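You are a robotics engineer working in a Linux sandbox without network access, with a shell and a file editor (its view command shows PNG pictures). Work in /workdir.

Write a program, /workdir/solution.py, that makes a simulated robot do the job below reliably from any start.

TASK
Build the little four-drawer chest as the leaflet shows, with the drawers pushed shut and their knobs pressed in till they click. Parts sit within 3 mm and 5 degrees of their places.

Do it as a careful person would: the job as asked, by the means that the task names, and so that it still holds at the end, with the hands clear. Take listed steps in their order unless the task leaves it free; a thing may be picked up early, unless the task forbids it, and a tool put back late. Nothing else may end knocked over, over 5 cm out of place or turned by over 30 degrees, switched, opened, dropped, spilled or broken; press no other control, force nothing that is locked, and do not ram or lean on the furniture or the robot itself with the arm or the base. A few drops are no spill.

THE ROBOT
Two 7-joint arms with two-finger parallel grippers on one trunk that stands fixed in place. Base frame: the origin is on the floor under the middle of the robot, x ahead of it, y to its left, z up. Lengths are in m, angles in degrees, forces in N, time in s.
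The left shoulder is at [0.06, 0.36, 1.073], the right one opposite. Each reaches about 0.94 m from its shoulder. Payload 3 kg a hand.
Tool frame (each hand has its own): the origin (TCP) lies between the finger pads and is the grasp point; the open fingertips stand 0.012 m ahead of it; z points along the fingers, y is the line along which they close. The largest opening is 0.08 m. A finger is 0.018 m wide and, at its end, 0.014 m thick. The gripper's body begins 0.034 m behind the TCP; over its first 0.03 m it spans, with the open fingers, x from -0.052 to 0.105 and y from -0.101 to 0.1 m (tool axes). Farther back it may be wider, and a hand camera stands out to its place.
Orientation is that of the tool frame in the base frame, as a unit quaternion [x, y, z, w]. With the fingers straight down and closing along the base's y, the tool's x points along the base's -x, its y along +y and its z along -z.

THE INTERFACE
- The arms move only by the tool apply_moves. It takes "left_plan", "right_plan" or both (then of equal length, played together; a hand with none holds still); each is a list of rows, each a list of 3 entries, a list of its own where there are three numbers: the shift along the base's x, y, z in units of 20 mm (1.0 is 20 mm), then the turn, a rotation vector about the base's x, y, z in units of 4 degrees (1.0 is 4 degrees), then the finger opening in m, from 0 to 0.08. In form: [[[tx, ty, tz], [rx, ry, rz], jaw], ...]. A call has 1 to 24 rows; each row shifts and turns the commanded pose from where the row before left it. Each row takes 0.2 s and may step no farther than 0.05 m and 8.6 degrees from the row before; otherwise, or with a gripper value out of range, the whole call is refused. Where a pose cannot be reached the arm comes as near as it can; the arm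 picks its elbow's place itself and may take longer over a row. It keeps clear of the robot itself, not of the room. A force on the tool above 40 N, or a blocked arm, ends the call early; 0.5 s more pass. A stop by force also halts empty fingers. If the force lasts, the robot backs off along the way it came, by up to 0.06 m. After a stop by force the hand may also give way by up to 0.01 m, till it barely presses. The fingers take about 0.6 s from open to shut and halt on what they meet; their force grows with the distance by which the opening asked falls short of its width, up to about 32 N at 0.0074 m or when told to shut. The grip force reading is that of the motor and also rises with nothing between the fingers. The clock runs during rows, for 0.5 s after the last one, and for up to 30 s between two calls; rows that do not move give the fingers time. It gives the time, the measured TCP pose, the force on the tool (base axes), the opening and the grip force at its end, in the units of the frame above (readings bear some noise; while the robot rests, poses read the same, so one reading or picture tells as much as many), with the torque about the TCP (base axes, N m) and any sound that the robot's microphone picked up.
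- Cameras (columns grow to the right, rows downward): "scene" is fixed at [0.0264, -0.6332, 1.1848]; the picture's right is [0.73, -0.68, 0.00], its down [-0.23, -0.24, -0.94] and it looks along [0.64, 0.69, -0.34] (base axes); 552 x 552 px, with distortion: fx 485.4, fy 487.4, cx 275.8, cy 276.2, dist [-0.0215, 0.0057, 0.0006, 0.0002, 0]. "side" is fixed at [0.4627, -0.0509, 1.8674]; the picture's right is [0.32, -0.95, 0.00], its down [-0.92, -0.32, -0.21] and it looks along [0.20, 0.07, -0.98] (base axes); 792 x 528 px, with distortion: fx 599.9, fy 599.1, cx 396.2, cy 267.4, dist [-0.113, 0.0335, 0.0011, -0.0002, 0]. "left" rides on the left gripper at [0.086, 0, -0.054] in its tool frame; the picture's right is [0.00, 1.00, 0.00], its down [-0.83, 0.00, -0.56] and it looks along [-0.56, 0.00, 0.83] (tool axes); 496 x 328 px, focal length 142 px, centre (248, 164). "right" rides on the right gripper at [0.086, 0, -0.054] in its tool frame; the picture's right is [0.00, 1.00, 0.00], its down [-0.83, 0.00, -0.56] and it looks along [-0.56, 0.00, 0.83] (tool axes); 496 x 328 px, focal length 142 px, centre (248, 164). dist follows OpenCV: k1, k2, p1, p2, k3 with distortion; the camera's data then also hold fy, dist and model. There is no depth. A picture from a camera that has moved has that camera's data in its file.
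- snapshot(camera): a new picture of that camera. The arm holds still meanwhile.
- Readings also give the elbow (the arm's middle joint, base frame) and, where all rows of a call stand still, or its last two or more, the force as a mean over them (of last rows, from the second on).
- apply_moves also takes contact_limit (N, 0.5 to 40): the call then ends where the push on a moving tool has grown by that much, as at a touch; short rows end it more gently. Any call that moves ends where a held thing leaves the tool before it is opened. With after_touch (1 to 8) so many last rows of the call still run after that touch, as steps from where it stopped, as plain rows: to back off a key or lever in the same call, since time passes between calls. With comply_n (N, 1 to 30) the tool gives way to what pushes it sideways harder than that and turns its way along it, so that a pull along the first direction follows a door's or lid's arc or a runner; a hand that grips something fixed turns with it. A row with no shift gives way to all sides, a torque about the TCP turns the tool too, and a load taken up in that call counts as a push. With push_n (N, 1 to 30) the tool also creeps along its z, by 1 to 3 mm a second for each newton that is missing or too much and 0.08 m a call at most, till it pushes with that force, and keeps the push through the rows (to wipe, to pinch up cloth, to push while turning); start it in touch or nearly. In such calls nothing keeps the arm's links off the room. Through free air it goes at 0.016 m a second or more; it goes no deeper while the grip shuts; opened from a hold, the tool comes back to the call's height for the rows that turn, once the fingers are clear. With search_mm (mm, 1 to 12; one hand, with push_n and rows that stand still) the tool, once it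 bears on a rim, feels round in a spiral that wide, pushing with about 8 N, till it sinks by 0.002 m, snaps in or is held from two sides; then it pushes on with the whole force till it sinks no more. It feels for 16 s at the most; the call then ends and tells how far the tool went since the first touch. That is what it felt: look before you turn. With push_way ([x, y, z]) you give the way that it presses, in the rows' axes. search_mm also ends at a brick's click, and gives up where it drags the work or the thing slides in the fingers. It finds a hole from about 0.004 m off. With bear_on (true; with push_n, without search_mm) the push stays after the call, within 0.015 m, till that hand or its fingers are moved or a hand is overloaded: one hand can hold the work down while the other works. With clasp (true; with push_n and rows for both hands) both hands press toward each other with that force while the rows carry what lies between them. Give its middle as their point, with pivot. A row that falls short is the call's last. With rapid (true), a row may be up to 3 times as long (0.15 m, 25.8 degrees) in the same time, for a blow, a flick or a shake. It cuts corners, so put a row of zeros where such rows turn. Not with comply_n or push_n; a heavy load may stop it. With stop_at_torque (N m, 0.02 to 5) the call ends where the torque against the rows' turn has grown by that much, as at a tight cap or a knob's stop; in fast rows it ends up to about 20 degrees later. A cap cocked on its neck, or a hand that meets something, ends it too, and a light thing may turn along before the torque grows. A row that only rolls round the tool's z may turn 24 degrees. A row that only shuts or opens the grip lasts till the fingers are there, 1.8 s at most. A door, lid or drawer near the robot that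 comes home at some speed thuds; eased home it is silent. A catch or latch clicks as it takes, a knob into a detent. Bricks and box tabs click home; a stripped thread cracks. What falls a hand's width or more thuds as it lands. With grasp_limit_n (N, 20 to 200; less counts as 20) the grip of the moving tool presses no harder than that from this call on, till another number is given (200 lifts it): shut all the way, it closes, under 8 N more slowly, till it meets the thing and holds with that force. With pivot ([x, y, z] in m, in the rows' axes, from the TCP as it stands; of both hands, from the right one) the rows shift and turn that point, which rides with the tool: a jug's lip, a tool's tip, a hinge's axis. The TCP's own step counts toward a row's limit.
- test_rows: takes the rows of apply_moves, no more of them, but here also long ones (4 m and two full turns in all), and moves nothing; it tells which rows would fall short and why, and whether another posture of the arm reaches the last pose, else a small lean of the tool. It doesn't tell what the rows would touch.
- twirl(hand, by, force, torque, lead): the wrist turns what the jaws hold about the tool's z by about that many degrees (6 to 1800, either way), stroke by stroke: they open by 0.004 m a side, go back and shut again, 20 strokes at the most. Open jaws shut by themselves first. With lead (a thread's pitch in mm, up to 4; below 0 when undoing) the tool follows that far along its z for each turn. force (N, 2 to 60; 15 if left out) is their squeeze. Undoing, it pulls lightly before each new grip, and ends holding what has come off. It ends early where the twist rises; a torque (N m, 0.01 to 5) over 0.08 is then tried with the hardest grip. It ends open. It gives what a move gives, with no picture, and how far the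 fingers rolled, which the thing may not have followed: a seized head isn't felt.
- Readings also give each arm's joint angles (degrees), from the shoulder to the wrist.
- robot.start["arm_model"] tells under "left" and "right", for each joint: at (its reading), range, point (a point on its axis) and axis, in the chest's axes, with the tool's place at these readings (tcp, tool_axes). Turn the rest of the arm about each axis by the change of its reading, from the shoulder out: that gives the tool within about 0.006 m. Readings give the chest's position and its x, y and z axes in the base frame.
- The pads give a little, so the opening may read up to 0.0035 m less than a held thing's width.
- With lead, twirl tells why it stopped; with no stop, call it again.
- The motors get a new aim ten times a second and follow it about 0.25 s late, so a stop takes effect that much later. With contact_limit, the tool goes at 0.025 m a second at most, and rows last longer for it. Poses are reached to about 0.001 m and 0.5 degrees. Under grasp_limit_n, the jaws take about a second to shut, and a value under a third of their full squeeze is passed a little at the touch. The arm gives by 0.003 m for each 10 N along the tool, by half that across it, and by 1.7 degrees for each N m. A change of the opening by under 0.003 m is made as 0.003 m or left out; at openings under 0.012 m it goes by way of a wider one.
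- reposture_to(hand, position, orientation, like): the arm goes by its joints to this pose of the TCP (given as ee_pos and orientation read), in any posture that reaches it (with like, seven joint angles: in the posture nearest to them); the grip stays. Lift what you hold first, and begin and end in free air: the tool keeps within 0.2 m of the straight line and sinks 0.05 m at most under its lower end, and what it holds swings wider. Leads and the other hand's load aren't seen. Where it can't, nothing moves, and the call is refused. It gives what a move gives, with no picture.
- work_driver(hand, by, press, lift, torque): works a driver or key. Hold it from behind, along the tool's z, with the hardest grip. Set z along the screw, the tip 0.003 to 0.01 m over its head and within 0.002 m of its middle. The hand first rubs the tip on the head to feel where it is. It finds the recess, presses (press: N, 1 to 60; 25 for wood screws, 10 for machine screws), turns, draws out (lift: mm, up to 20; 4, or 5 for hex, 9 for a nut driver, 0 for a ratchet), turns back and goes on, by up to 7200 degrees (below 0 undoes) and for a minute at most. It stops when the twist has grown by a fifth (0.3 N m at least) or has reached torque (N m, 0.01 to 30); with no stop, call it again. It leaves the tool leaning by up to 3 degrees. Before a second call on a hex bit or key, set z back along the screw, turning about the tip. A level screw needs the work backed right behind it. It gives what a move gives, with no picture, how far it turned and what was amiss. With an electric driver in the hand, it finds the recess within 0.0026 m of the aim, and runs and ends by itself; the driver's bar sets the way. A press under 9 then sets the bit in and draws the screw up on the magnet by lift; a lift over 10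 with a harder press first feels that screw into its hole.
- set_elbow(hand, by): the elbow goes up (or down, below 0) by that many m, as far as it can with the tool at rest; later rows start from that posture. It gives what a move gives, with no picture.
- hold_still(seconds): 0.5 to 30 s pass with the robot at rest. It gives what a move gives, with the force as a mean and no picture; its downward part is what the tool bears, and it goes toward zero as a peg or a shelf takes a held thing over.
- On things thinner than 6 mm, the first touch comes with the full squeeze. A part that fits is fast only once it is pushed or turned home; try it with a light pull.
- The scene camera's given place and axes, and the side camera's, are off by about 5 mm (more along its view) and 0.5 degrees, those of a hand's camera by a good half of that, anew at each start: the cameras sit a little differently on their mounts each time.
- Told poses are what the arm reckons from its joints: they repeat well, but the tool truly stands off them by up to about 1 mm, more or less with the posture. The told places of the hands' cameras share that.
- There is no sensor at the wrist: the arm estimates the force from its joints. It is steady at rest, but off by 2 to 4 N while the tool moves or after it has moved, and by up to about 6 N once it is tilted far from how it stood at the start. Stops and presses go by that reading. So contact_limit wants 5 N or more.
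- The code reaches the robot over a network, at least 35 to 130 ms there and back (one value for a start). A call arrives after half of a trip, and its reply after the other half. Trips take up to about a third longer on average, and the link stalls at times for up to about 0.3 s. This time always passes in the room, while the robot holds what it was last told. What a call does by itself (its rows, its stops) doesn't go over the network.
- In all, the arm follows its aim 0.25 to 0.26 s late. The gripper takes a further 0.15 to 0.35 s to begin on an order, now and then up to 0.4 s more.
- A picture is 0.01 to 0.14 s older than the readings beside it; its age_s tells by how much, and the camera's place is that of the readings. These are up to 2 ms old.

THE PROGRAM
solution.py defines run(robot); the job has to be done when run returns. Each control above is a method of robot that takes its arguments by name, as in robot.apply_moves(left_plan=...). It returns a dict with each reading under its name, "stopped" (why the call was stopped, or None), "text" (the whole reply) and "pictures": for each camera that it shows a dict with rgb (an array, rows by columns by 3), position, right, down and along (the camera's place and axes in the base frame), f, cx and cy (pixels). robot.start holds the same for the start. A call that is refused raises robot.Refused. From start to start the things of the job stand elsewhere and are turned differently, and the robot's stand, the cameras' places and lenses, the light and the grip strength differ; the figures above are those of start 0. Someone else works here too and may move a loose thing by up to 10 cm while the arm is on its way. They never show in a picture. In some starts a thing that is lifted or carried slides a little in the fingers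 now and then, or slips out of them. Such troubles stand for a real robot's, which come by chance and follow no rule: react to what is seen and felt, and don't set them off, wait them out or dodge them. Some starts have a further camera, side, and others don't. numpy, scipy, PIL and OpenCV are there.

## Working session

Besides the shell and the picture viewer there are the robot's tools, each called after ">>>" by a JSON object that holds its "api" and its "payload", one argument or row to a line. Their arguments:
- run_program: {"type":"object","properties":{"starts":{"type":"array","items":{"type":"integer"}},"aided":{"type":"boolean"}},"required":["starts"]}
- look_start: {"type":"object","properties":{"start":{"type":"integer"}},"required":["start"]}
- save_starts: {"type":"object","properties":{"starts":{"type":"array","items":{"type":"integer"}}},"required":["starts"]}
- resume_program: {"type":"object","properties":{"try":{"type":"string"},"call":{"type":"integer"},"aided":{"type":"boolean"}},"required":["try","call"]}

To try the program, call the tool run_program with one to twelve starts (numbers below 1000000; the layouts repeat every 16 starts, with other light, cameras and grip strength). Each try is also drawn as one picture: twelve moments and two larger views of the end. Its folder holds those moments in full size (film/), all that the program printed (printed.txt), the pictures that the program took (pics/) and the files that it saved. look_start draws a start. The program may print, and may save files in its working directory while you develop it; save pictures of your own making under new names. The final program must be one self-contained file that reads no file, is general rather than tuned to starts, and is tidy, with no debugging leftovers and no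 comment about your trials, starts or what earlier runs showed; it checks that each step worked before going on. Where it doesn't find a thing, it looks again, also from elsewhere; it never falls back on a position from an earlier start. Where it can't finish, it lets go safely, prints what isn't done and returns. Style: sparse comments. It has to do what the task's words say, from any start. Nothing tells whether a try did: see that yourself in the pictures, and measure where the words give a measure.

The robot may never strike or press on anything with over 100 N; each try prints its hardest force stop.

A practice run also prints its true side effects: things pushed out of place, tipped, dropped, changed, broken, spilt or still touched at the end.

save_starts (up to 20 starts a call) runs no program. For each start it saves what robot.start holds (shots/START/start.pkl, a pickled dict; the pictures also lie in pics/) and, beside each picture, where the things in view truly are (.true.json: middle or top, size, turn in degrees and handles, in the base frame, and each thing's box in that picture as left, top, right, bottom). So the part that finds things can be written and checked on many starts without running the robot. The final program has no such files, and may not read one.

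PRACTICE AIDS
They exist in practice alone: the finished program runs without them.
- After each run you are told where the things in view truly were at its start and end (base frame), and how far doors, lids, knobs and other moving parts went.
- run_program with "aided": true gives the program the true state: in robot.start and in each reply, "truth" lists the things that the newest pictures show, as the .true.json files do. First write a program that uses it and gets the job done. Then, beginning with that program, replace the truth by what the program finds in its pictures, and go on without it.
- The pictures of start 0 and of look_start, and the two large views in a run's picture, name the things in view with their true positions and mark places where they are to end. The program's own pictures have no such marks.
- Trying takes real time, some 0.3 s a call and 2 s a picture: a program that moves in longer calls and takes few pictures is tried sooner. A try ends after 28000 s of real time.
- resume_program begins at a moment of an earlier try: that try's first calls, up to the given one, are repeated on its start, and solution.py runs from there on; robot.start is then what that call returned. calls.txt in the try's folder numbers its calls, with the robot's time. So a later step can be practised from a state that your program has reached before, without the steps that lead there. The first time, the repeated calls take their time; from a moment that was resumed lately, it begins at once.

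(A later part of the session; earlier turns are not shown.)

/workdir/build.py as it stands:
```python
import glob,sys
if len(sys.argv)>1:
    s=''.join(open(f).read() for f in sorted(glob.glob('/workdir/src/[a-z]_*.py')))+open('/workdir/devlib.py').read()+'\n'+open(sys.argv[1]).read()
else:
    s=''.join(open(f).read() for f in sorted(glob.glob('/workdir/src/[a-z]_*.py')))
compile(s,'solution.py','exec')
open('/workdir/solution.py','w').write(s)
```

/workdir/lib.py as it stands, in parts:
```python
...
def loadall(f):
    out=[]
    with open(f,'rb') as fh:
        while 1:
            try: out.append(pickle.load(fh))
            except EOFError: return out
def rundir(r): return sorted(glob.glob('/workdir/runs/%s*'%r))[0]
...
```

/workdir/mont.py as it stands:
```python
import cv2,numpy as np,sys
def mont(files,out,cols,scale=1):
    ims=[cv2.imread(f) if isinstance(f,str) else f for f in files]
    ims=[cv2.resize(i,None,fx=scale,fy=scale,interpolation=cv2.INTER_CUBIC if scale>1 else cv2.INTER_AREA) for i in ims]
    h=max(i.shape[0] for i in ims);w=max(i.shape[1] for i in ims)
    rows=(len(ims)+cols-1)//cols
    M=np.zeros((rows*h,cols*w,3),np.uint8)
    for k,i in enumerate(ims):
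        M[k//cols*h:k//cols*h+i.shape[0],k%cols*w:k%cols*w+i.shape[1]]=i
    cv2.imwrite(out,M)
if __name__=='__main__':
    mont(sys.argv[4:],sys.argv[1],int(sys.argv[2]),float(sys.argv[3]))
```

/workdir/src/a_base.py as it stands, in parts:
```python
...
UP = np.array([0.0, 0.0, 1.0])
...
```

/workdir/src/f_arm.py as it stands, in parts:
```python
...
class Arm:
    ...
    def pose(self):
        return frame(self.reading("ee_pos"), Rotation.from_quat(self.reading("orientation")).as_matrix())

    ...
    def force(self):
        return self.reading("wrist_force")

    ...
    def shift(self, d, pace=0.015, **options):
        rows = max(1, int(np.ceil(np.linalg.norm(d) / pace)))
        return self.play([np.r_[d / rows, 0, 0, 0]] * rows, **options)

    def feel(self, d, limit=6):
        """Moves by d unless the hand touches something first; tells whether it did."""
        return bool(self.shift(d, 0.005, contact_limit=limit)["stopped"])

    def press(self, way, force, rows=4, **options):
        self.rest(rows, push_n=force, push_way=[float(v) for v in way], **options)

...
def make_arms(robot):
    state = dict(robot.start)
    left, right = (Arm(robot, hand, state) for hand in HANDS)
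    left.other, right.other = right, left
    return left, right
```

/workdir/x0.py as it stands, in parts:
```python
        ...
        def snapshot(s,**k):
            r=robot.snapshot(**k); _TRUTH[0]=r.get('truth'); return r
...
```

```bash
cd /workdir; for s in 12 5 14; do grep -B2 "slipped" runs/027_start$s/trace.txt | grep -v "^--" | sed 's/ @e.*//; s/  */ /g; s/F\[[^]]*\]//; s/apply //' | cut -c1-100; done; echo; python3 tv.py 027_start5 405 428 | cut -c1-120 | tail -16; python3 tv.py 027_start9 355 378 | cut -c1-120 | tail -16
```

```text
194.7 l n2 [635.8 250.7 839.6] r[-179.8 0. 179.8]  w0.0120 
196.2 l n5 [636.2 250.3 851. ] r[-179.8 0. 179.8]  w0.0120 
# TROUBLE the middle panel slipped out of the fingers
350.6 l n2 [831. 247. 782.8] r[179.8 0.1 10.8]  w0.0138 
352.1 l n5 [830.5 247.1 794. ] r[179.7 0.1 10.8]  w0.0138 
# TROUBLE the top slipped out of the fingers
249.8 l n2 [622.5 393. 838.3] r[179.7 -0.1 177.7]  w0.0120 
251.4 l n5 [622.1 393.1 850.2] r[179.7 -0.1 177.7]  w0.0120 
# TROUBLE the middle panel slipped out of the fingers
278.2 l n2 [619.6 393.2 838.7] r[-180. -0.2 178.4]  w0.0120 
279.9 l n5 [619.8 393.4 850.3] r[-180. -0.1 178.4]  w0.0120 
# TROUBLE the middle panel slipped out of the fingers
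338.8 l n2 [597.9 253.5 836.1] r[-179.8 0.1 178.5]  w0.0060 
340.4 l n5 [597.7 253.8 847.9] r[-179.8 0. 178.5]  w0.0060 
# TROUBLE the back panel slipped out of the fingers
532.4 l n2 [824.4 399.3 782. ] r[179.9 -0.2 59.6]  w0.0138 
534.0 l n5 [824.1 399.4 792.7] r[179.9 -0.1 59.7]  w0.0138 
# TROUBLE the top slipped out of the fingers
372.0 l n2 [782.3 307.7 780.8] r[180. 0. -91.1]  w0.0141 
373.6 l n5 [781.8 307.6 792.3] r[180. 0. -91.1]  w0.0141 
# TROUBLE the top slipped out of the fingers
638.9 r n1 [ 741. -244.4 788.1] r[180. -47. 0.]  w0.0539 
639.8 r n2 [ 741.1 -244.4 788.2] r[180. -47. 0.]  w0.0539 
# TROUBLE the drawer slipped out of the fingers

#H v67 dowel m1.00 off [0.1 0 -3.7] r[0] T[-1 0.2 4]
#S v67 plinth m0.91 [676.1 108.3 738.9] r[-87.8] T[-1.1 -0.3 1.1]
#H v68 dowel m0.85 off [0.1 0 -3.8] r[-0] T[-1 0.2 3.6]
#S v68 plinth m0.90 [676.2 108.3 738.8] r[-87.8] T[-1.2 -0.3 1.2]
408.7 l n2 {cl: 6} [673.6 175.8 895.2] r[180 -0.2 92.1] F[-0.7 0.6 0.9] w069 
410.0 l n5 {cl: 6} [673.7 175.8 887.8] r[180 -0.2 92.1] F[-0.4 0.5 0.7] w069 TOUCH4
411.2 l n3 {p: 9} [673.7 175.1 885.7] r[180 -0.2 92.1] F[-2.3 0.3 6.2] w069 
412.8 l n3 {cl: 12} [673.6 175 881.2] r[179.8 0.1 92.1] F[-0.1 -0.4 0.6] w069 TOUCH3
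414.0 l n3 {p: 12} [673.7 175 881.1] r[179.8 0.1 92.1] F[-3.9 -0.1 13.2] w069 
420.0 l n1 [673.4 175.3 914.1] r[179.8 0 92.1] F[1.1 -0.1 -0.5] w000 
422.0 l n7 {cl: 6} [673.6 175.1 892.5] r[179.8 0 92.1] F[-0.1 0.3 0.2] w000 TOUCH7
423.6 l n5 {p: 12} [674.4 174.9 892.1] r[179.5 0.2 92.1] F[-1.9 0.1 11.8] w000 
425.2 l n5 {p: 20} [675.5 174.7 891.2] r[179.3 0.3 92.1] F[-2.1 0.3 20.7] w000 
426.8 l n5 {p: 30} [675.4 173.7 891.4] r[179.2 0.2 91.9] F[-5.5 0.6 30.2] w000 
355.3 l n1 {cl: 6} [729.1 -1.3 885.9] r[179.8 -0.1 -61.8] F[1 0.9 1.3] w069 
356.5 l n3 {cl: 6} [730.4 -1.2 884.4] r[179.9 -0.1 -61.6] F[-0.4 0.3 1.1] w069 TOUCH3
357.7 l n3 {p: 9} [730 -1.8 884.2] r[179.9 -0.3 -61.7] F[-1.9 0.7 8.4] w069 
358.5 l n1 [730 -0.5 884] r[179.9 -0.2 -61.6] F[1 0.6 2.5] w069 
359.3 l n1 {cl: 6} [728.1 1.5 885.6] r[179.9 -0.1 -61.6] F[2.2 0.7 -1.2] w069 
360.5 l n3 {cl: 6} [729.1 1.6 883.3] r[179.8 -0.1 -61.8] F[0.7 -0.2 0.9] w069 TOUCH3
362.1 l n3 {cl: 12} [729.4 1.1 880.9] r[-179.9 -0.6 -61.6] F[-0.2 -0.1 1.6] w069 TOUCH3
363.3 l n3 {p: 12} [729.3 0.6 880.8] r[-180 -0.3 -61.6] F[0.4 0.8 11.1] w069 
370.0 l n1 [729.3 0.4 915.5] r[-180 -0.3 -61.6] F[-1.1 -0.9 0.7] w000 
372.1 l n7 {cl: 6} [729.3 0 892] r[-180 -0.3 -61.6] F[1.4 -2.3 2] w000 TOUCH7
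373.7 l n5 {p: 12} [729.4 -0.3 891.7] r[-179.9 -0.6 -61.6] F[-1.2 -1.6 12.6] w000 
375.3 l n5 {p: 20} [730.5 -1.4 891.4] r[-179.8 -0.7 -61.7] F[-3.4 -0.7 20.2] w000 
376.9 l n5 {p: 30} [730.6 -1.3 890.8] r[-179.6 -0.9 -61.7] F[-4.1 -0.9 28.8] w000 
```

```bash
cd /workdir && for s in 2 7 12 5 9 14; do echo "== $s"; awk '/## fit_dowel|# # fit_dowel/{f=1} /fit_top/{f=0} f' runs/027_start$s/trace.txt | grep -E "push_n|fit_dowel" | sed 's/ @e.*//; s/  */ /g; s/, .push_way.*\]}//' | awk '/fit_dowel/{printf "\n"; next} {match($0,/push_n.: [0-9]+/); p=substr($0,RSTART+9,RLENGTH-9); match($0,/\[[^]]*\] r/); split(substr($0,RSTART+1,RLENGTH-4),a," "); match($0,/w0.[0-9]+/); w=substr($0,RSTART+3,RLENGTH-3); printf "%s%s@%s ",(w+0<1?"T":""),p,a[3]}'; echo; done; grep -n "42[0-9]\.[0-9] s" runs/027_start5/calls.txt | cut -c1-60
```

```text
== 2

12@874.2 T12@886.4 
12@874.6 T12@885.7 
== 7

9@875.9 12@875. T12@888.3 
12@875.4 T12@885.7 
== 12

9@888.7 9@889.7 9@878.6 12@875.6 T12@886.9 
9@889.4 9@889.1 9@883.2 12@876.4 T12@888.3 
== 5

9@885.7 12@881.1 T12@892.1 T20@891.2 T30@891.4 
9@887.5 9@888.5 9@884.7 9@884.6 9@883. 9@883.1 9@882.9 9@883. 9@882.9 9@880.2 12@877.3 T12@889.3 T20@888.8 T30@886.2 
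== 9

12@875.1 T12@886.1 
9@884.3 9@884.2 12@880.8 T12@891.7 T20@891.4 T30@890.8 
== 14

12@873.7 T12@886.3 
12@873.6 T12@886.4 
352:352 420.0 s apply_moves
353:353 422.0 s apply_moves
354:354 423.6 s apply_moves
355:355 425.2 s apply_moves
356:356 426.8 s apply_moves
357:357 428.1 s apply_moves
358:358 428.2 s snapshot
359:359 428.4 s test_rows
360:360 428.5 s test_rows
361:361 428.6 s test_rows
```

```bash
cd /workdir && python3 - <<'E'
from lib import *
for s in (5,9,12):
    E=loadall(rundir('027_start%d'%s)+'/events.pkl'); last=None; print('==',s)
    for e in E:
        d=sorted((t['centre'][2],t['tilt'],t['yaw']) for t in e['truth'] or [] if t['name']=='dowel' and t['centre'][2]>0.85)
        if d and d!=last: print(round(e['t']),d,end=' | '); last=d
    print()
print([t for t in e['truth'] if t['name']=='dowel'][:1])
E
cat > x1.py <<'E'
def run(robot):
    L,R=make_arms(robot); L.jaw=0
    def tru():
        r=robot.snapshot(camera='left'); print([(t['centre'][2],t['tilt']) for t in r['truth'] if t['name']=='dowel' and t['centre'][2]>0.85],np.round(L.pose[2,3]*1e3,1),L.force)
    tru()
    L.feel(-UP*0.025); tru()
    L.press(-UP,30,20); tru()
    for k in range(3):
        r=L.shift(-UP*0.001,0.001); print(np.round(L.pose[2,3]*1e3,1),L.force[2],r['stopped'])
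    tru()
    L.shift(UP*0.02)
    r=L.shift(-UP*0.025,0.005,contact_limit=39); print(r['text'][-200:]); tru()
E
python3 build.py x1.py
```

```text
== 5
404 [(0.891, 1, -96.0)] | 406 [(0.883, 1, -96.0)] | 407 [(0.885, 1, -96.0)] | 428 [(0.864, 2, -97.0)] | 446 [(0.864, 2, -97.0), (0.89, 1, -94.0)] | 448 [(0.864, 2, -97.0), (0.882, 1, -94.0)] | 520 [(0.859, 2, -97.0), (0.864, 2, -97.0)] | 604 [(0.859, 3, -97.0), (0.864, 2, -97.0)] | 931 [(0.859, 3, -97.0), (0.864, 1, -96.0)] | 
== 9
314 [(0.891, 1, 59.0)] | 316 [(0.882, 1, 59.0)] | 331 [(0.859, 0, 59.0)] | 349 [(0.859, 0, 59.0), (0.891, 0, 13.0)] | 350 [(0.859, 0, 59.0), (0.884, 0, 13.0)] | 378 [(0.859, 0, 59.0), (0.864, 2, 12.0)] | 409 [(0.859, 1, 56.0), (0.863, 3, 12.0)] | 430 [(0.859, 0, 55.0), (0.863, 3, 12.0)] | 571 [(0.859, 2, 55.0), (0.863, 3, 12.0)] | 617 [(0.859, 1, 54.0), (0.863, 3, 12.0)] | 619 [(0.859, 0, 54.0), (0.863, 3, 12.0)] | 634 [(0.859, 0, 55.0), (0.863, 3, 12.0)] | 667 [(0.859, 1, 55.0), (0.863, 3, 12.0)] | 684 [(0.859, 1, 55.0), (0.863, 4, 12.0)] | 696 [(0.859, 1, 55.0), (0.863, 3, 12.0)] | 758 [(0.859, 0, 55.0), (0.863, 3, 12.0)] | 828 [(0.859, 1, 55.0), (0.863, 3, 12.0)] | 907 [(0.859, 1, 55.0), (0.863, 2, 12.0)] | 
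== 12
274 [(0.891, 1, -125.0)] | 276 [(0.883, 1, -126.0)] | 299 [(0.859, 0, -124.0)] | 316 [(0.859, 0, -124.0), (0.89, 1, -97.0)] | 317 [(0.859, 0, -124.0), (0.884, 1, -97.0)] | 341 [(0.859, 0, -124.0), (0.86, 2, -98.0)] | 345 [(0.859, 0, -124.0)] | 401 [(0.859, 0, -124.0), (0.86, 2, -98.0)] | 415 [(0.859, 0, -124.0), (0.86, 3, -98.0)] | 478 [(0.859, 0, -125.0), (0.86, 3, -98.0)] | 562 [(0.859, 2, -124.0), (0.86, 3, -98.0)] | 606 [(0.859, 1, -124.0), (0.861, 3, -98.0)] | 608 [(0.859, 1, -124.0), (0.86, 3, -98.0)] | 621 [(0.859, 0, -124.0), (0.86, 3, -98.0)] | 652 [(0.859, 2, -124.0), (0.86, 3, -98.0)] | 666 [(0.859, 0, -124.0), (0.86, 3, -98.0)] | 762 [(0.859, 0, -125.0), (0.86, 3, -99.0)] | 1072 [(0.859, 1, -125.0), (0.86, 3, -99.0)] | 1096 [(0.859, 0, -125.0), (0.86, 3, -99.0)] | 
[{'name': 'dowel', 'centre': [0.692, 0.029, 0.859], 'size': [0.008, 0.008, 0.03], 'yaw': -125.0, 'tilt': 0, 'foot_top_z': [0.844, 0.874]}]
```

>>> {"api": "resume_program", "payload": {
  "try": "027_start5",
  "call": 357,
  "aided": true
}}

```text
start 5: the program ran to its end; ended at 440 s after 12 calls; force stops 1, the hardest at 44 N; side effects: cc dowel1 is still touched; picture: runs/028_start5/film.png
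truly, at the start (base frame, m): chest plinth middle [0.808, 0.084, 0.751], turned 84.0 degrees; left side panel middle [0.627, 0.455, 0.801], turned -92.0 degrees; right side panel middle [0.623, 0.331, 0.801], turned -92.0 degrees; middle panel middle [0.622, 0.393, 0.801], turned -92.0 degrees; back panel middle [0.632, 0.252, 0.797], turned -2.0 degrees; dowel middle [0.626, 0.1, 0.755], turned -5.0 degrees; dowel middle [0.638, 0.125, 0.755], turned -8.0 degrees; chest top middle [0.824, 0.4, 0.768], turned 60.0 degrees; small drawer middle [0.782, -0.071, 0.771], turned -90.0 degrees; small drawer middle [0.782, -0.144, 0.771], turned -90.0 degrees; small drawer middle [0.782, -0.217, 0.771], turned -90.0 degrees; small drawer middle [0.782, -0.29, 0.771], turned -90.0 degrees; drawer knob middle [0.656, -0.07, 0.758], turned -90.0 degrees; drawer knob middle [0.656, -0.143, 0.758], turned -90.0 degrees; drawer knob middle [0.656, -0.216, 0.758], turned -90.0 degrees; drawer knob middle [0.656, -0.289, 0.758], turned -90.0 degrees
truly, at the end (base frame, m): chest plinth middle [0.676, 0.108, 0.751], turned -88.0 degrees; left side panel middle [0.677, 0.172, 0.806], turned -88.0 degrees; right side panel middle [0.682, 0.044, 0.806], turned -88.0 degrees; middle panel middle [0.673, 0.109, 0.806], turned -88.0 degrees; back panel middle [0.723, 0.109, 0.81], turned -88.0 degrees; dowel middle [0.592, -0.073, 0.755], turned -6.0 degrees; dowel middle [0.674, 0.174, 0.859], turned -97.0 degrees; chest top middle [0.824, 0.4, 0.768], turned 60.0 degrees; small drawer middle [0.782, -0.071, 0.771], turned -90.0 degrees; small drawer middle [0.782, -0.144, 0.771], turned -90.0 degrees; small drawer middle [0.782, -0.217, 0.771], turned -90.0 degrees; small drawer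 middle [0.782, -0.29, 0.771], turned -90.0 degrees; drawer knob middle [0.656, -0.07, 0.758], turned -90.0 degrees; drawer knob middle [0.656, -0.143, 0.758], turned -90.0 degrees; drawer knob middle [0.656, -0.216, 0.758], turned -90.0 degrees; drawer knob middle [0.656, -0.289, 0.758], turned -90.0 degrees
[(0.864, 2)] 904.1 [-0.3  0.7 -1.8]
[(0.864, 2)] 891.7 [ 0.5 -0.3  0.4]
[(0.861, 4)] 887.7 [-6.1  0.4 30.5]
887.6 30.3 None
885.9 31.7 None
885.9 31.2 None
[(0.859, 3)] 885.9 [-6.   0.5 31.2]
0]]
stops so far: 1, the hardest at 44 N
stopped in row 5 (left hand): the force on the tool passed its limit at 44 N (the readings are from after the stop); the commanded pose is now the measured one
[(0.859, 2)] 886.4 [-0.9  0.8  3.4]
```

```bash
cd /workdir && wc -l src/* && cat build.py ed.py x0.py tv.py && nproc
```

```text
   77 src/a_base.py
  120 src/b_shapes.py
   25 src/c_parts.py
  258 src/d_vision.py
  111 src/d_visionb.py
   46 src/e_kin.py
  172 src/f_arm.py
  194 src/g_world.py
  167 src/h_mover.py
   87 src/i_seer.py
  246 src/j_handler.py
  334 src/k_job.py
 1837 total
import glob,sys
if len(sys.argv)>1:
    s=''.join(open(f).read() for f in sorted(glob.glob('/workdir/src/[a-z]_*.py')))+open('/workdir/devlib.py').read()+'\n'+open(sys.argv[1]).read()
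else:
    s=''.join(open(f).read() for f in sorted(glob.glob('/workdir/src/[a-z]_*.py')))
compile(s,'solution.py','exec')
open('/workdir/solution.py','w').write(s)
def sub(f,a,b,n=1):
    p='/workdir/src/'+f+'.py' if '.' not in f else f; s=open(p).read()
    assert s.count(a)>=1,('missing',f,a[:60]); assert n!=1 or s.count(a)==1,('multi',f,a[:60])
    open(p,'w').write(s.replace(a,b))
def cut(f,a,b,new):
    """replace from the start of a up to (not including) b"""
    p='/workdir/src/'+f+'.py' if '.' not in f else f; s=open(p).read()
    assert s.count(a)==1,('start',f,a,s.count(a)); i=s.index(a); j=s.index(b,i+1) if b else len(s)
    open(p,'w').write(s[:i]+new+s[j:])
import time, traceback
def note(x):
    with open('trace.txt','a') as f: f.write('# %s\n'%x)
_attempt=Job.attempt
def _att(self,step,*a):
    note('# '+step.__name__)
    _attempt(self,step,*a)
    print('%s%.0f'%(step.__name__[4:7],self.arms[0].state['time_s']),end=' ')
Job.attempt=_att
_T=Trouble.__init__
def _t(self,m,*a):
    _T(self,m,*a); note('TROUBLE '+m); job=_JOB[0]; W=job.world
    e=dict(msg=m,state={k:v for k,v in job.arms[0].state.items() if k!='pictures'},bench=W.bench.pose,leaflet=(W.leaflet.shape.boxes,W.leaflet.pose),rack=W.rack.pose,board=W.board.pose,
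           parts=[(p.pose,p.hand,p.fitted,p.seat) for p in W.parts],station=job.station,steadying=job.steadying and job.steadying.hand,eyes=[a.eye.pose for a in job.arms],jaws=[a.jaw for a in job.arms],nviews=_N[0])
    with open('troubles.pkl','ab') as f: pickle.dump(e,f)
_JOB=[None]; _J=Job.__init__
def _j(self,r): _J(self,r); _JOB[0]=self
Job.__init__=_j
Trouble.__init__=_t
def _event(job,kind,view,thing,before):
    W=job.world
    e=dict(kind=kind,n=view.n,i=W.parts.index(thing),before=before,after=thing.pose,match=thing.match,eye=view.eye.pose,rack=W.rack.pose,board=W.board.pose,
           parts=[(p.pose,p.hand,p.fitted,p.seat) for p in W.parts],truth=view.truth,t=job.arms[0].state['time_s'])
    with open('events.pkl','ab') as f: pickle.dump(e,f)
def _err(view,thing):
    if not view.truth: return ''
    c=move(view.placed(thing),(PLINTH if thing.name=='plinth' else thing.shape).middle)
    d=min((np.array(t['centre'])-c for t in view.truth if 'centre' in t and (thing.name.split()[0] in t['name'])),key=np.linalg.norm,default=np.ones(3))
    return ' TRUE%s'%np.round(d*1e3,1)
_sight=Seer.sight
def _s(self,view,thing,*a,**k):
    b=thing.pose
    try: d=_sight(self,view,thing,*a,**k)
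    finally:
        note('sight v%d %s m%.2f %s%s'%(view.n,thing.name,thing.match,show(thing.pose),_err(view,thing))); _event(self,'sight',view,thing,b)
    return d
Seer.sight=_s
_sh=Seer.sight_held
def _s2(self,view,part):
    b=part.pose; _sh(self,view,part); arm=self.arms[HANDS.index(part.hand)]
    note('held v%d %s m%.2f off %s%s'%(view.n,part.name,part.match,show(arm.grip_used.pose@part.pose),_err(view,part))); _event(self,'held',view,part,b)
Seer.sight_held=_s2
_V2=View.__init__; _N=[0]; _TRUTH=[None]
def _num(self,*a,**k):
    _V2(self,*a,**k); self.n=_N[0]; _N[0]+=1; self.truth=_TRUTH[0]
View.__init__=_num
_cf=Arm.can_follow
def _c(self,*poses):
    chain=(self.aim,)+poses; rows=[self.row(between(A,B)) for A,B in zip(chain,poses)]
    try: text=self.robot.test_rows(**{self.hand+'_plan':rows})['text']
    except self.robot.Refused as e: note('refused %s'%e); return False
    if 'fall short' in text: note('test %s n%d %s'%(self.hand[0],len(rows),text[:110].replace('\n',' ')))
    return 'fall short' not in text
Arm.can_follow=_c
_ro=Mover.route
def _r(self,arm,B):
    w=_ro(self,arm,B)
    if w is None: note('noroute %s %s'%(arm.hand[0],show(B)))
    return w
Mover.route=_r
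_run=run
def run(robot):
    class Spy:
        def __getattr__(s,k): return getattr(robot,k)
        def snapshot(s,**k):
            r=robot.snapshot(**k); _TRUTH[0]=r.get('truth'); return r
    try: _run(Spy())
    except Exception: print(traceback.format_exc()[-900:])
"""compact trace: tv.py run t0 t1 [all]"""
import sys,re,glob
d=sorted(glob.glob('runs/%s*'%sys.argv[1]))[0]; t0,t1=float(sys.argv[2]),float(sys.argv[3]); t=0; full=len(sys.argv)>4
L=open(d+'/trace.txt').read().split('\n'); 
def sq(l):
    l=re.sub(r'\s+',' ',l).replace('[ ','[').replace(' ]',']').replace("'",'').replace('apply ','').replace('contact_limit','cl')
    l=re.sub(r', push_way: \[.*?\]','',l); l=re.sub(r'stopped in row (\d+) \(\w+ hand\): the force on the tool changed.*',r'TOUCH\1',l)
    l=re.sub(r'(\d)\.([ \]])',r'\1\2',l).replace('w0.0','w').replace('r[0 0 ','r[').replace('r[-0 0 ','r[').replace(' side panel','').replace(' panel','')
    l=re.sub(r'the \w+ tool went since the first touch: ','went',l).replace('push_n','p').replace('search_mm','S').replace('r[0 -0 ','r[').replace('r[-0 -0 ','r[').replace(' TRUE',' T').replace('# sight','#S').replace('# held','#H')
    return l[:150]
for i,l in enumerate(L):
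    if not l: continue
    l,_,q=l.partition(' @')
    if sys.argv[-1]=='q': l=re.sub(r' F\[.*','',l)+' '+q.replace(', ',' ')
    l=re.sub(r'(\| )?hardest press of base[^|]*(\| )?','',l)
    if l[0]!='#': t=float(l.split()[0])
    if t0<=t<=t1:
        nxt=L[i+1] if i+1<len(L) else ''
        plain=l[0]!='#' and '{' not in l and re.search(r'w0\.\d+ *$',l)
        if full or not plain or '{' in nxt: print(sq(l))
2
```

```bash
cd /workdir && cat src/h_mover.py src/j_handler.py
```

```text
# ---------------------------------------------------------------- moving among the things

REST_POSTURE = np.radians([0, -6, 0, 130, 0, 55, 0])
HAND_BODY = [(-24, 24, -105, 105, -106, -33), (-55, -20, -19, 19, -83, -39), (20, 90, -15, 15, -101, -60),
             (74, 96, -14, 14, -62, -45), (80, 107, -14, 14, -80, -57), (-48, 48, -48, 48, -230, -106)]


@functools.lru_cache(None)
def hand_shape(jaw_mm):
    j = jaw_mm / 2
    finger = [(-9, 9, j, j + 14.5, -6, 12.4), (-10.5, 10.5, j + 2, j + 20, -14, -6), (-11, 11, j + 6, j + 26, -36, -14)]
    return Shape(finger + [(a, b, -d, -c, e, f) for a, b, c, d, e, f in finger] + HAND_BODY, step=4)


def hand_at(T, jaw):
    return Thing("hand", hand_shape(round(jaw / MM)), T)


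def clear(poses, jaw, things, margin=MM, held=None):
    """Whether the hand, and what it holds, keeps off the things at all these poses."""
    movers = [hand_at(np.eye(4), jaw)] + [held] * bool(held)
    return not any(touch(m.shape, T @ m.pose, t.shape, t.pose, margin) for T in poses for m in movers for t in things)


def in_range(arm, poses):
    return all(np.linalg.norm(move(T, (0, 0, -0.21)) - arm.chain.shoulder) < 0.81 for T in poses)


class Mover:
    """Picks arms, postures and routes. An option is (arm, the tool poses it has to follow, a note for the caller)."""

    def __init__(self, robot):
        self.robot, self.world, self.arms = robot, World(), make_arms(robot)
        self.steadying = None

    def obstacles(self, arm, *but):
        other = arm.other
        return self.world.obstacles(*but) + [hand_at(other.pose, other.jaw)] * (other is self.steadying)

    def nearest_arms(self, *poses):
        return sorted(self.arms, key=lambda arm: max(np.linalg.norm(T[:3, 3] - arm.chain.shoulder) for T in poses))

    def home(self, arm):
        heading, (x, y, _) = yaw_of(self.world.bench.pose), arm.chain.shoulder
        return flat(x, y, self.world.level + 0.33, heading) @ tool_at((0.35, 0, 0.02), 0)

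    def aloft(self, arm, T):
        """A pose over T that is high enough, and far enough from the leaflet, for the arm to change its posture."""
        bench = self.world.bench.pose
        x, y, _ = move(inv(bench), T[:3, 3])
        if arm.other is self.steadying:
            y = (y + move(inv(bench), self.home(arm)[:3, 3])[1]) / 2
        return frame(move(bench, (min(x, 0.1), y, 0.32)), T[:3, :3])

    def routes(self, arm, B):
        """Ways to B that keep clear of things: up, across and down, as low as may be."""
        A, things, jaw = arm.pose, self.obstacles(arm), max(arm.jaw, arm.width)
        d, high = between(A, B), max(A[2, 3], B[2, 3])
        vias = [[]] + [[nudged(A, np.r_[axis * (axis @ d[:3]), d[3:] / 2])] for axis in self.world.bench.pose[:3, :2].T]
        for margin, low in itertools.product((0.011, 0.002), [high] + [A[2, 3]] * int(d[2] > 0.03)):
            for z in np.arange(low, max(low + 0.01, self.world.level + 0.42), 0.012):
                if z > low + 0.01 and not clear([at_height(A, z), at_height(B, z)], jaw, things, 0):
                    break
                found = False
                for via in vias:
                    legs = [at_height(T, z) for T in [A, *via, B]]
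                    if clear(sampled(legs + [B] * int(z < B[2, 3]), 0.015, 8), jaw, things, margin, arm.held):
                        found = True
                        yield legs + [B]
                if found:
                    break

    def route(self, arm, B):
        return next((way for way in itertools.islice(self.routes(arm, B), 6) if arm.can_follow(*way)), None)

    def try_travel(self, arm, T, jaw=None):
        way = self.route(arm, T)
        if way:
            arm.go(*way, pace=0.03 if arm.held else 0.045, jaw=jaw)
        off, angle = apart(arm.pose, T)
        return off < 0.006 and angle < 3

    def travel(self, arm, T):
        if not self.try_travel(arm, T):
            raise Trouble(f"the {arm.hand} hand did not get to its place")

    def retire(self, arm):
        home = self.home(arm)
        if arm is not self.steadying and apart(arm.pose, home)[0] > 0.03:
            arm.raise_elbow()
            if not self.try_travel(arm, home) and not arm.held:
                self.reposture(arm, home, REST_POSTURE)

    def reposture(self, arm, T, like):
        here, home = arm.pose, self.home(arm)[:3, 3]
        starts = [self.aloft(arm, here), frame(home, here[:3, :3]), frame((home + here[:3, 3]) / 2 + 0.07 * UP, here[:3, :3])]
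        try:
            return any(self.try_travel(arm, start) for start in starts) and bool(arm.reposture(T, like))
        except Trouble:
            return False

    def ease(self, arm, poses, q):
        """For each posture at the first pose: its least margin, in degrees, while it follows the poses."""
        things = self.world.obstacles(self.world.leaflet)
        worst = np.full(len(q), 25.0)
        for T in sampled(poses, 0.08, 20)[1:] or poses:
            alive = worst > 0
            if not alive.any():
                break
            q = q.copy()
            q[alive], reached, joints = arm.chain.solve(T, q[alive], 5)
            forearm = np.linspace(joints[:, 3], joints[:, 5], 4, axis=1)
            room = np.min([t.shape.distance(move(inv(t.pose), forearm)) for t in things], (0, 2)) - 0.07
            elbow = joints[:, 3, 2] - arm.chain.shoulder[2] + 0.06
            worst[alive] = np.min([worst[alive], arm.chain.margin(q[alive]), room * 500, elbow * 200], 0) * reached
        return worst

    def postures(self, arm, poses):
        """Postures at the first pose from which the arm can follow the poses, the easiest first."""
        if not in_range(arm, poses):
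            return []
        seeds = np.random.default_rng(0).uniform(*arm.chain.limits.T, (32, 7)) * (0.3, 0.5, 0.2, 1, 1, 0.8, 1)
        seeds[:, 0] += np.arctan2(*(poses[0][:2, 3] - arm.chain.shoulder[:2])[::-1])
        q, reached, _ = arm.chain.solve(poses[0], seeds, 30)
        q = q[reached & (np.abs(q[:, 2]) < 1.2)]
        ease = self.ease(arm, poses[:1] + poses, q)
        kept = []
        for i in np.argsort(10 * np.abs(q[:, 2]) + 2 * np.abs(q[:, 4]) - ease):
            if ease[i] > 3 and all(np.abs(q[i] - other).max() > 0.5 for other in kept):
                kept.append(q[i])
        return kept

    def can_do(self, arm, poses):
        way = self.route(arm, poses[0])
        return way is not None and arm.can_follow(*way, *poses[1:])

    def choose(self, options):
        """The first option that its arm can follow, after a change of posture if need be; None if there is none."""
        later = []
        for arm in set(self.arms) - {self.steadying}:
            arm.raise_elbow()
        for option in options:
            arm, poses, _ = option
            if not in_range(arm, poses):
                continue
            top = max(arm.pose[2, 3], self.world.level + 0.18)
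            way = [arm.pose, at_height(arm.pose, top), at_height(poses[0], top)] + poses
            if self.ease(arm, way, arm.joints[None])[0] > 3:
                self.retire(arm.other)
                if self.can_do(arm, poses):
                    return option
            later.append(option)
            if len(later) % 6 == 0 and (option := self.choose_posture(later[-6:])):
                return option
        return self.choose_posture(later[len(later) // 6 * 6:])

    def choose_posture(self, options):
        for option in options:
            arm, poses, _ = option
            high = self.aloft(arm, poses[0])
            way = [at_height(poses[0], self.world.level + 0.22)] + poses
            for q in [] if arm.held else self.postures(arm, [high] + way)[:2]:
                self.retire(arm.other)
                if self.reposture(arm, high, q) and self.can_do(arm, poses):
                    return option


# ---------------------------------------------------------------- picking up and putting down

# The tool's pose in the part's frame, the opening to come with, and the width read when it is held.
Grip = namedtuple("Grip", "pose jaw width")
FRONT_TILT = 47


def grips(point, headings, tilts, jaw, width, flip=False):
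    return [Grip(tool_at(np.array(point) * MM, heading, tilt, flip), jaw * MM, width * MM)
            for tilt in tilts for heading in headings]


PANEL_GRIPS = grips((0, 0, 90), (90, -90), (0, 15, 28), 32, 12)
BACK_GRIPS = [grip for x in (-34, 34) for grip in grips((x, 0, 87.5), (0, 180), (0, 12), 22, 6)]
DOWEL_GRIPS = grips((0, 0, 31), range(0, 360, 30), (0, 20, 36), 24, 7)
TOP_GRIPS = grips((0, 0, 33), (0, 180), (0, 20, 35), 40, 14)
DRAWER_GRIPS = grips((0, -43.5, 41), (90,), (FRONT_TILT,), 59, 54, True)
KNOB_GRIPS = grips((0, -11, 11), (90,), (FRONT_TILT,), 30, 16.5, True)
SHIFTING_GRIPS = {DRAWER: grips((0, -42, 44), (0, 180), (0, 15), 26, 9),
                  KNOB: grips((0, -6.7, 7), (90, -90), (0, 20), 30, 16.5)
                  + grips((0, 0, 8), (0, 180), (0, 15), 38, 25.4)}
# Offsets in mm at which a held part feels for its opening: along the finger pads, and across them.
PECKS = [(0, 0), (1.6, 0), (-1.6, 0), (0, 1.3), (0, -1.3), (3.2, 0), (-3.2, 0), (4.8, 0), (-4.8, 0)]


def backed(T, height):
    """The tool drawn back along its fingers till it is so much higher."""
    return shifted(T, T[:3, 2] * height / T[2, 2])


def lifted(take):
    """Where the tool takes a thing first: up, and a hand that leans far also back, from under what overhangs it."""
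    return backed(raised(take, 0.012), 0.03 * (take[2, 2] > -0.72))


def fingertip(T):
    """The lowest point of the shut fingers."""
    return move(T, (-0.009 * np.sign(T[2, 0]) * (abs(T[2, 0]) > 0.1), 0, 0.0124))


def leaning(corner, roll, pitch):
    """A panel's lean that makes one corner of its foot the lowest point."""
    return frame(corner) @ turn("y", np.sign(corner[0]) * roll) @ turn("x", -np.sign(corner[1]) * pitch) @ frame(-corner)


def misfit(shape, T, seat):
    """How far the lower part of a shape is from its seat, as a share of what is allowed."""
    points = shape.points[shape.points[:, 2] < 0.02]
    return np.abs((move(T, points) - move(seat, points)) / (0.003, 0.003, 0.0025)).max()


class Handler(Seer):
    def carries(self, parts, grips, ref, ways):
        """Options for taking one of the parts along one of the ways, which are its poses in the frame of ref."""
        for part, grip, way in itertools.product(parts, grips, ways):
            take, put = part.pose @ grip.pose, [ref.pose @ X @ grip.pose for X in way]
            top = max(take[2, 3] + part.shape.high[2] + 0.03, put[0][2, 3])
            poses = [backed(take, 0.055), take, lifted(take), at_height(lifted(take), top), at_height(put[0], top), *put]
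            for arm in self.nearest_arms(take, put[-1]):
                if arm is not self.steadying and in_range(arm, poses):
                    taking = [raised(poses[0], 0.08)] + poses[:4]
                    if (clear(sampled(taking[2::-1] + taking[1:], 0.015, 9), grip.jaw, self.obstacles(arm))
                            and clear(sampled(poses[4:], 0.015, 9), grip.jaw, self.obstacles(arm, part))):
                        yield arm, poses, (part, grip, way)

    def fetch(self, parts, grips, ref, ways):
        """Picks up one of the parts; returns the arm and the way that suits its grip, or None."""
        option = self.choose(self.carries(parts, grips, ref, ways))
        if option:
            arm, _, (part, grip, way) = option
            self.grasp(arm, part, grip)
            return arm, way

    def grasp(self, arm, part, grip):
        def take():
            return part.pose @ grip.pose

        hover = move(part.pose, part.shape.points)[:, 2].max() - take()[2, 3] + 0.022
        arm.jaw, planned = grip.jaw, part.pose
        self.travel(arm, backed(take(), max(hover + 0.02, 0.055)))
        for _ in range(4):
            moved = self.sight(arm.look(), part)
            if apart(planned, part.pose)[0] > 0.012:
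                raise Trouble(f"the {part.name} has been moved")
            if moved < 1.5 * MM and arm.pose[2, 3] < take()[2, 3] + hover + 0.01:
                break
            arm.go(backed(take(), hover), pace=0.02)
        if arm.feel(between(arm.aim, take())[:3]) and arm.pose[2, 3] > take()[2, 3] + 2.5 * MM:
            raise Trouble(f"the fingers met something on their way to the {part.name}", part)
        for tries_left in (1, 0):
            arm.grip(0)
            arm.rest()
            excess = arm.width - grip.width
            if abs(excess) < 3 * MM:
                break
            arm.grip(grip.jaw)
            if excess < 0 or not tries_left:
                raise Trouble(f"the fingers missed the {part.name}", part)
            arm.shift(UP * 1.5 * MM)  # they may have shut on its holder
        arm.grip_used, arm.held, part.origin = grip, part, part.pose
        offset = (inv(arm.pose) @ take())[:3, 3] * (1, 0, 1)
        part.pose = part.gripped = shifted(inv(grip.pose), offset)
        part.hand = arm.hand
        taken = arm.aim
        arm.go(raised(taken, 0.012), lifted(taken), pace=0.008)

    def release(self, arm, away):
        part, arm.held = arm.held, None
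        part.pose, part.hand = arm.pose @ part.pose, None
        arm.grip(arm.grip_used.jaw)
        arm.rest(1)
        arm.shift(away, 0.01)

    def tool_for(self, arm, pose):
        return pose @ inv(arm.held.pose)

    def short(self, arm, pose, way):
        """How far the held part still has to go along the way to get to a pose."""
        return between(arm.pose @ arm.held.pose, pose)[:3] @ way

    def advance(self, arm, pose, limit=6):
        """Moves the held part to a pose, by the hand's true lean, unless it touches something first."""
        reached = frame(arm.aim[:3, 3], arm.pose[:3, :3]) @ arm.held.pose
        return arm.feel(between(reached, pose)[:3], limit)

    def observe(self, arm, ref):
        """Measures the held part and the chest in one picture."""
        view, chest = arm.look(), self.world.chest
        self.sight_held(view, arm.held)
        if arm.held is not self.world.top and self.sight(view, chest, 0.4) > 0.012:  # the top hides it
            raise Trouble("the chest has been moved")
        if ref is not chest:
            fit([view], {ref: sigmas(0.7, 0.7, 0.1, 0, 0, 0.5)}, self.world.scene, (2, 1.2))

    def align(self, arm, ref, X):
        """Brings the held part to X in the frame of ref, as the hand's camera sees the two."""
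        for look in range(4):
            self.observe(arm, ref)
            goal = self.tool_for(arm, ref.pose @ X)
            off, angle = apart(arm.aim, goal)
            if look and off < MM and angle < 0.4:
                break
            arm.go(goal, pace=0.008)

    def enter(self, arm, goal, way, depth):
        """Gets the held part into an opening that begins so far before the goal; feels for it if need be."""
        aside, start = arm.pose[:3, 1], depth + 0.003
        across, inside = unit(np.cross(aside, way)), depth - min(0.007, 0.4 * depth)
        for a, b in PECKS:
            offset = (a * across + b * aside) * MM
            if not self.advance(arm, shifted(goal, offset - way * start)):
                self.advance(arm, shifted(goal, offset - way * max(depth - 0.022, -0.004)))
            if self.short(arm, goal, way) > inside:
                arm.press(way, 9, 3)
            if self.short(arm, goal, way) < inside:
                arm.held.pose = arm.held.gripped = shifted(arm.held.pose, -offset @ arm.pose[:3, :3])
                return True
            start = self.short(arm, goal, way) + 0.003
            arm.shift(-way * 0.004)
        self.advance(arm, shifted(goal, -way * inside))
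        arm.press(way, 9, 2, search_mm=3)
        return self.short(arm, goal, way) < inside

    def corner_first(self, arm, goal, corner):
        """Dips a corner of the leaning panel into its slot, slides it to the slot's end and side, and rights it."""
        side, end = np.sign(corner[:2])
        stages = [(-2, -2.5, 5, 1.5), (-2, 1, 5, 1.5), (-2, 2, 5, 0), (1.5, 2, 5, 0), (2.5, 2, 0, 0)]
        poses = [goal @ mm(side * x, end * y, 7) @ leaning(corner, roll, pitch) for x, y, roll, pitch in stages]
        arm.go(self.tool_for(arm, raised(poses[0], 0.008)), pace=0.008)
        self.advance(arm, raised(poses[0], -0.005), 5)
        tools = sampled([self.tool_for(arm, T) for T in poses], 0.002, 1)
        arm.play([between(A, B) for A, B in zip(tools, tools[1:])], push_n=6, push_way=[0, 0, -1])

    def lower(self, arm, seat, depth, corner=None):
        """Lowers the held part into its seat on the chest, which it enters so far above it."""
        part, chest = arm.held, self.world.chest
        self.travel(arm, self.tool_for(arm, raised(chest.pose @ seat, depth + 0.018)))
        for _ in range(3):
            self.align(arm, chest, raised(seat, depth + 0.01))
            goal = chest.pose @ seat
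            if corner is not None:
                self.corner_first(arm, goal, corner)
            elif self.enter(arm, goal, -UP, depth) and self.short(arm, goal, -UP) > 2 * MM:
                arm.feel(-UP * (self.short(arm, goal, -UP) + 0.004), 12)
            arm.press(-UP, 12, 3)
            stuck = corner is None and self.short(arm, goal, -UP) < 0.6 * depth  # lifting it would lift its seat too
            if not stuck:
                self.observe(arm, chest)
            if stuck or misfit(part.shape, arm.pose @ part.pose, chest.pose @ seat) < 1:
                high = part.shape is DOWEL or self.short(arm, goal, -UP) > 2 * MM
                self.release(arm, UP * 0.04)
                if high:
                    self.tamp(arm, part, goal)
                self.world.attach(part, seat)
                return self.sight(arm.look(), chest, 0.35)
            arm.shift(UP * (depth + 0.012 - self.short(arm, goal, -UP)), 0.006)
        raise Trouble(f"the {part.name} does not go into its seat", chest)

    def tamp(self, arm, part, goal):
        """Pushes a part down to the goal with the shut fingertips, which also feel whether it is there."""
        head = move(goal, (0, 0, part.shape.high[2]))
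        arm.grip(0)
        arm.go(shifted(arm.aim, (head - fingertip(arm.aim)) * (1, 1, 0)), pace=0.015)
        touched = arm.feel(UP * (head - fingertip(arm.pose) - 0.004))
        for force in (12, 20, 30) * touched:
            arm.press(-UP, force, 5)
            if fingertip(arm.pose)[2] < head[2] + 1.2 * MM:
                break
        proud = fingertip(arm.pose)[2] - head[2]
        arm.shift(UP * 0.03, 0.01)
        if not touched:
            raise Trouble(f"the {part.name} is not in its seat", part)
        if proud > 3 * MM:
            print(f"The {part.name} stands {proud / MM:.0f} mm proud of its place.")

    def set_down(self, arm, pose):
        part = arm.held
        self.travel(arm, self.tool_for(arm, raised(pose, 0.018)))
        self.sight_held(arm.look(), part)
        arm.go(self.tool_for(arm, raised(pose, 0.01)), pace=0.008)
        arm.feel(-UP * 0.018, 5)
        self.release(arm, UP * 0.04)
        part.pose = pose
        self.sight(arm.look(), part)

    def put_back(self, arm):
        """Returns what the hand holds to where it was taken, else sets it down on what is below."""
        part = arm.held
        if part and self.route(arm, self.tool_for(arm, raised(part.origin, 0.018))):
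            self.set_down(arm, part.origin)
        elif part:
            arm.feel(-UP * (move(arm.pose @ part.pose, part.shape.points)[:, 2].min() - self.world.level + 0.005), 5)
            self.release(arm, UP * 0.04)
            raise Trouble(f"the {part.name} could not be put back", part)

    def relocate(self, parts, grips, places):
        """Sets one of the parts down at one of the places."""
        bench = self.world.bench
        ways = [[inv(bench.pose) @ raised(T, 0.015), inv(bench.pose) @ T] for T in places]
        for way in ways:
            taken = self.fetch(parts, grips, bench, [way])
            if taken:
                self.set_down(taken[0], bench.pose @ way[-1])
                return True
```

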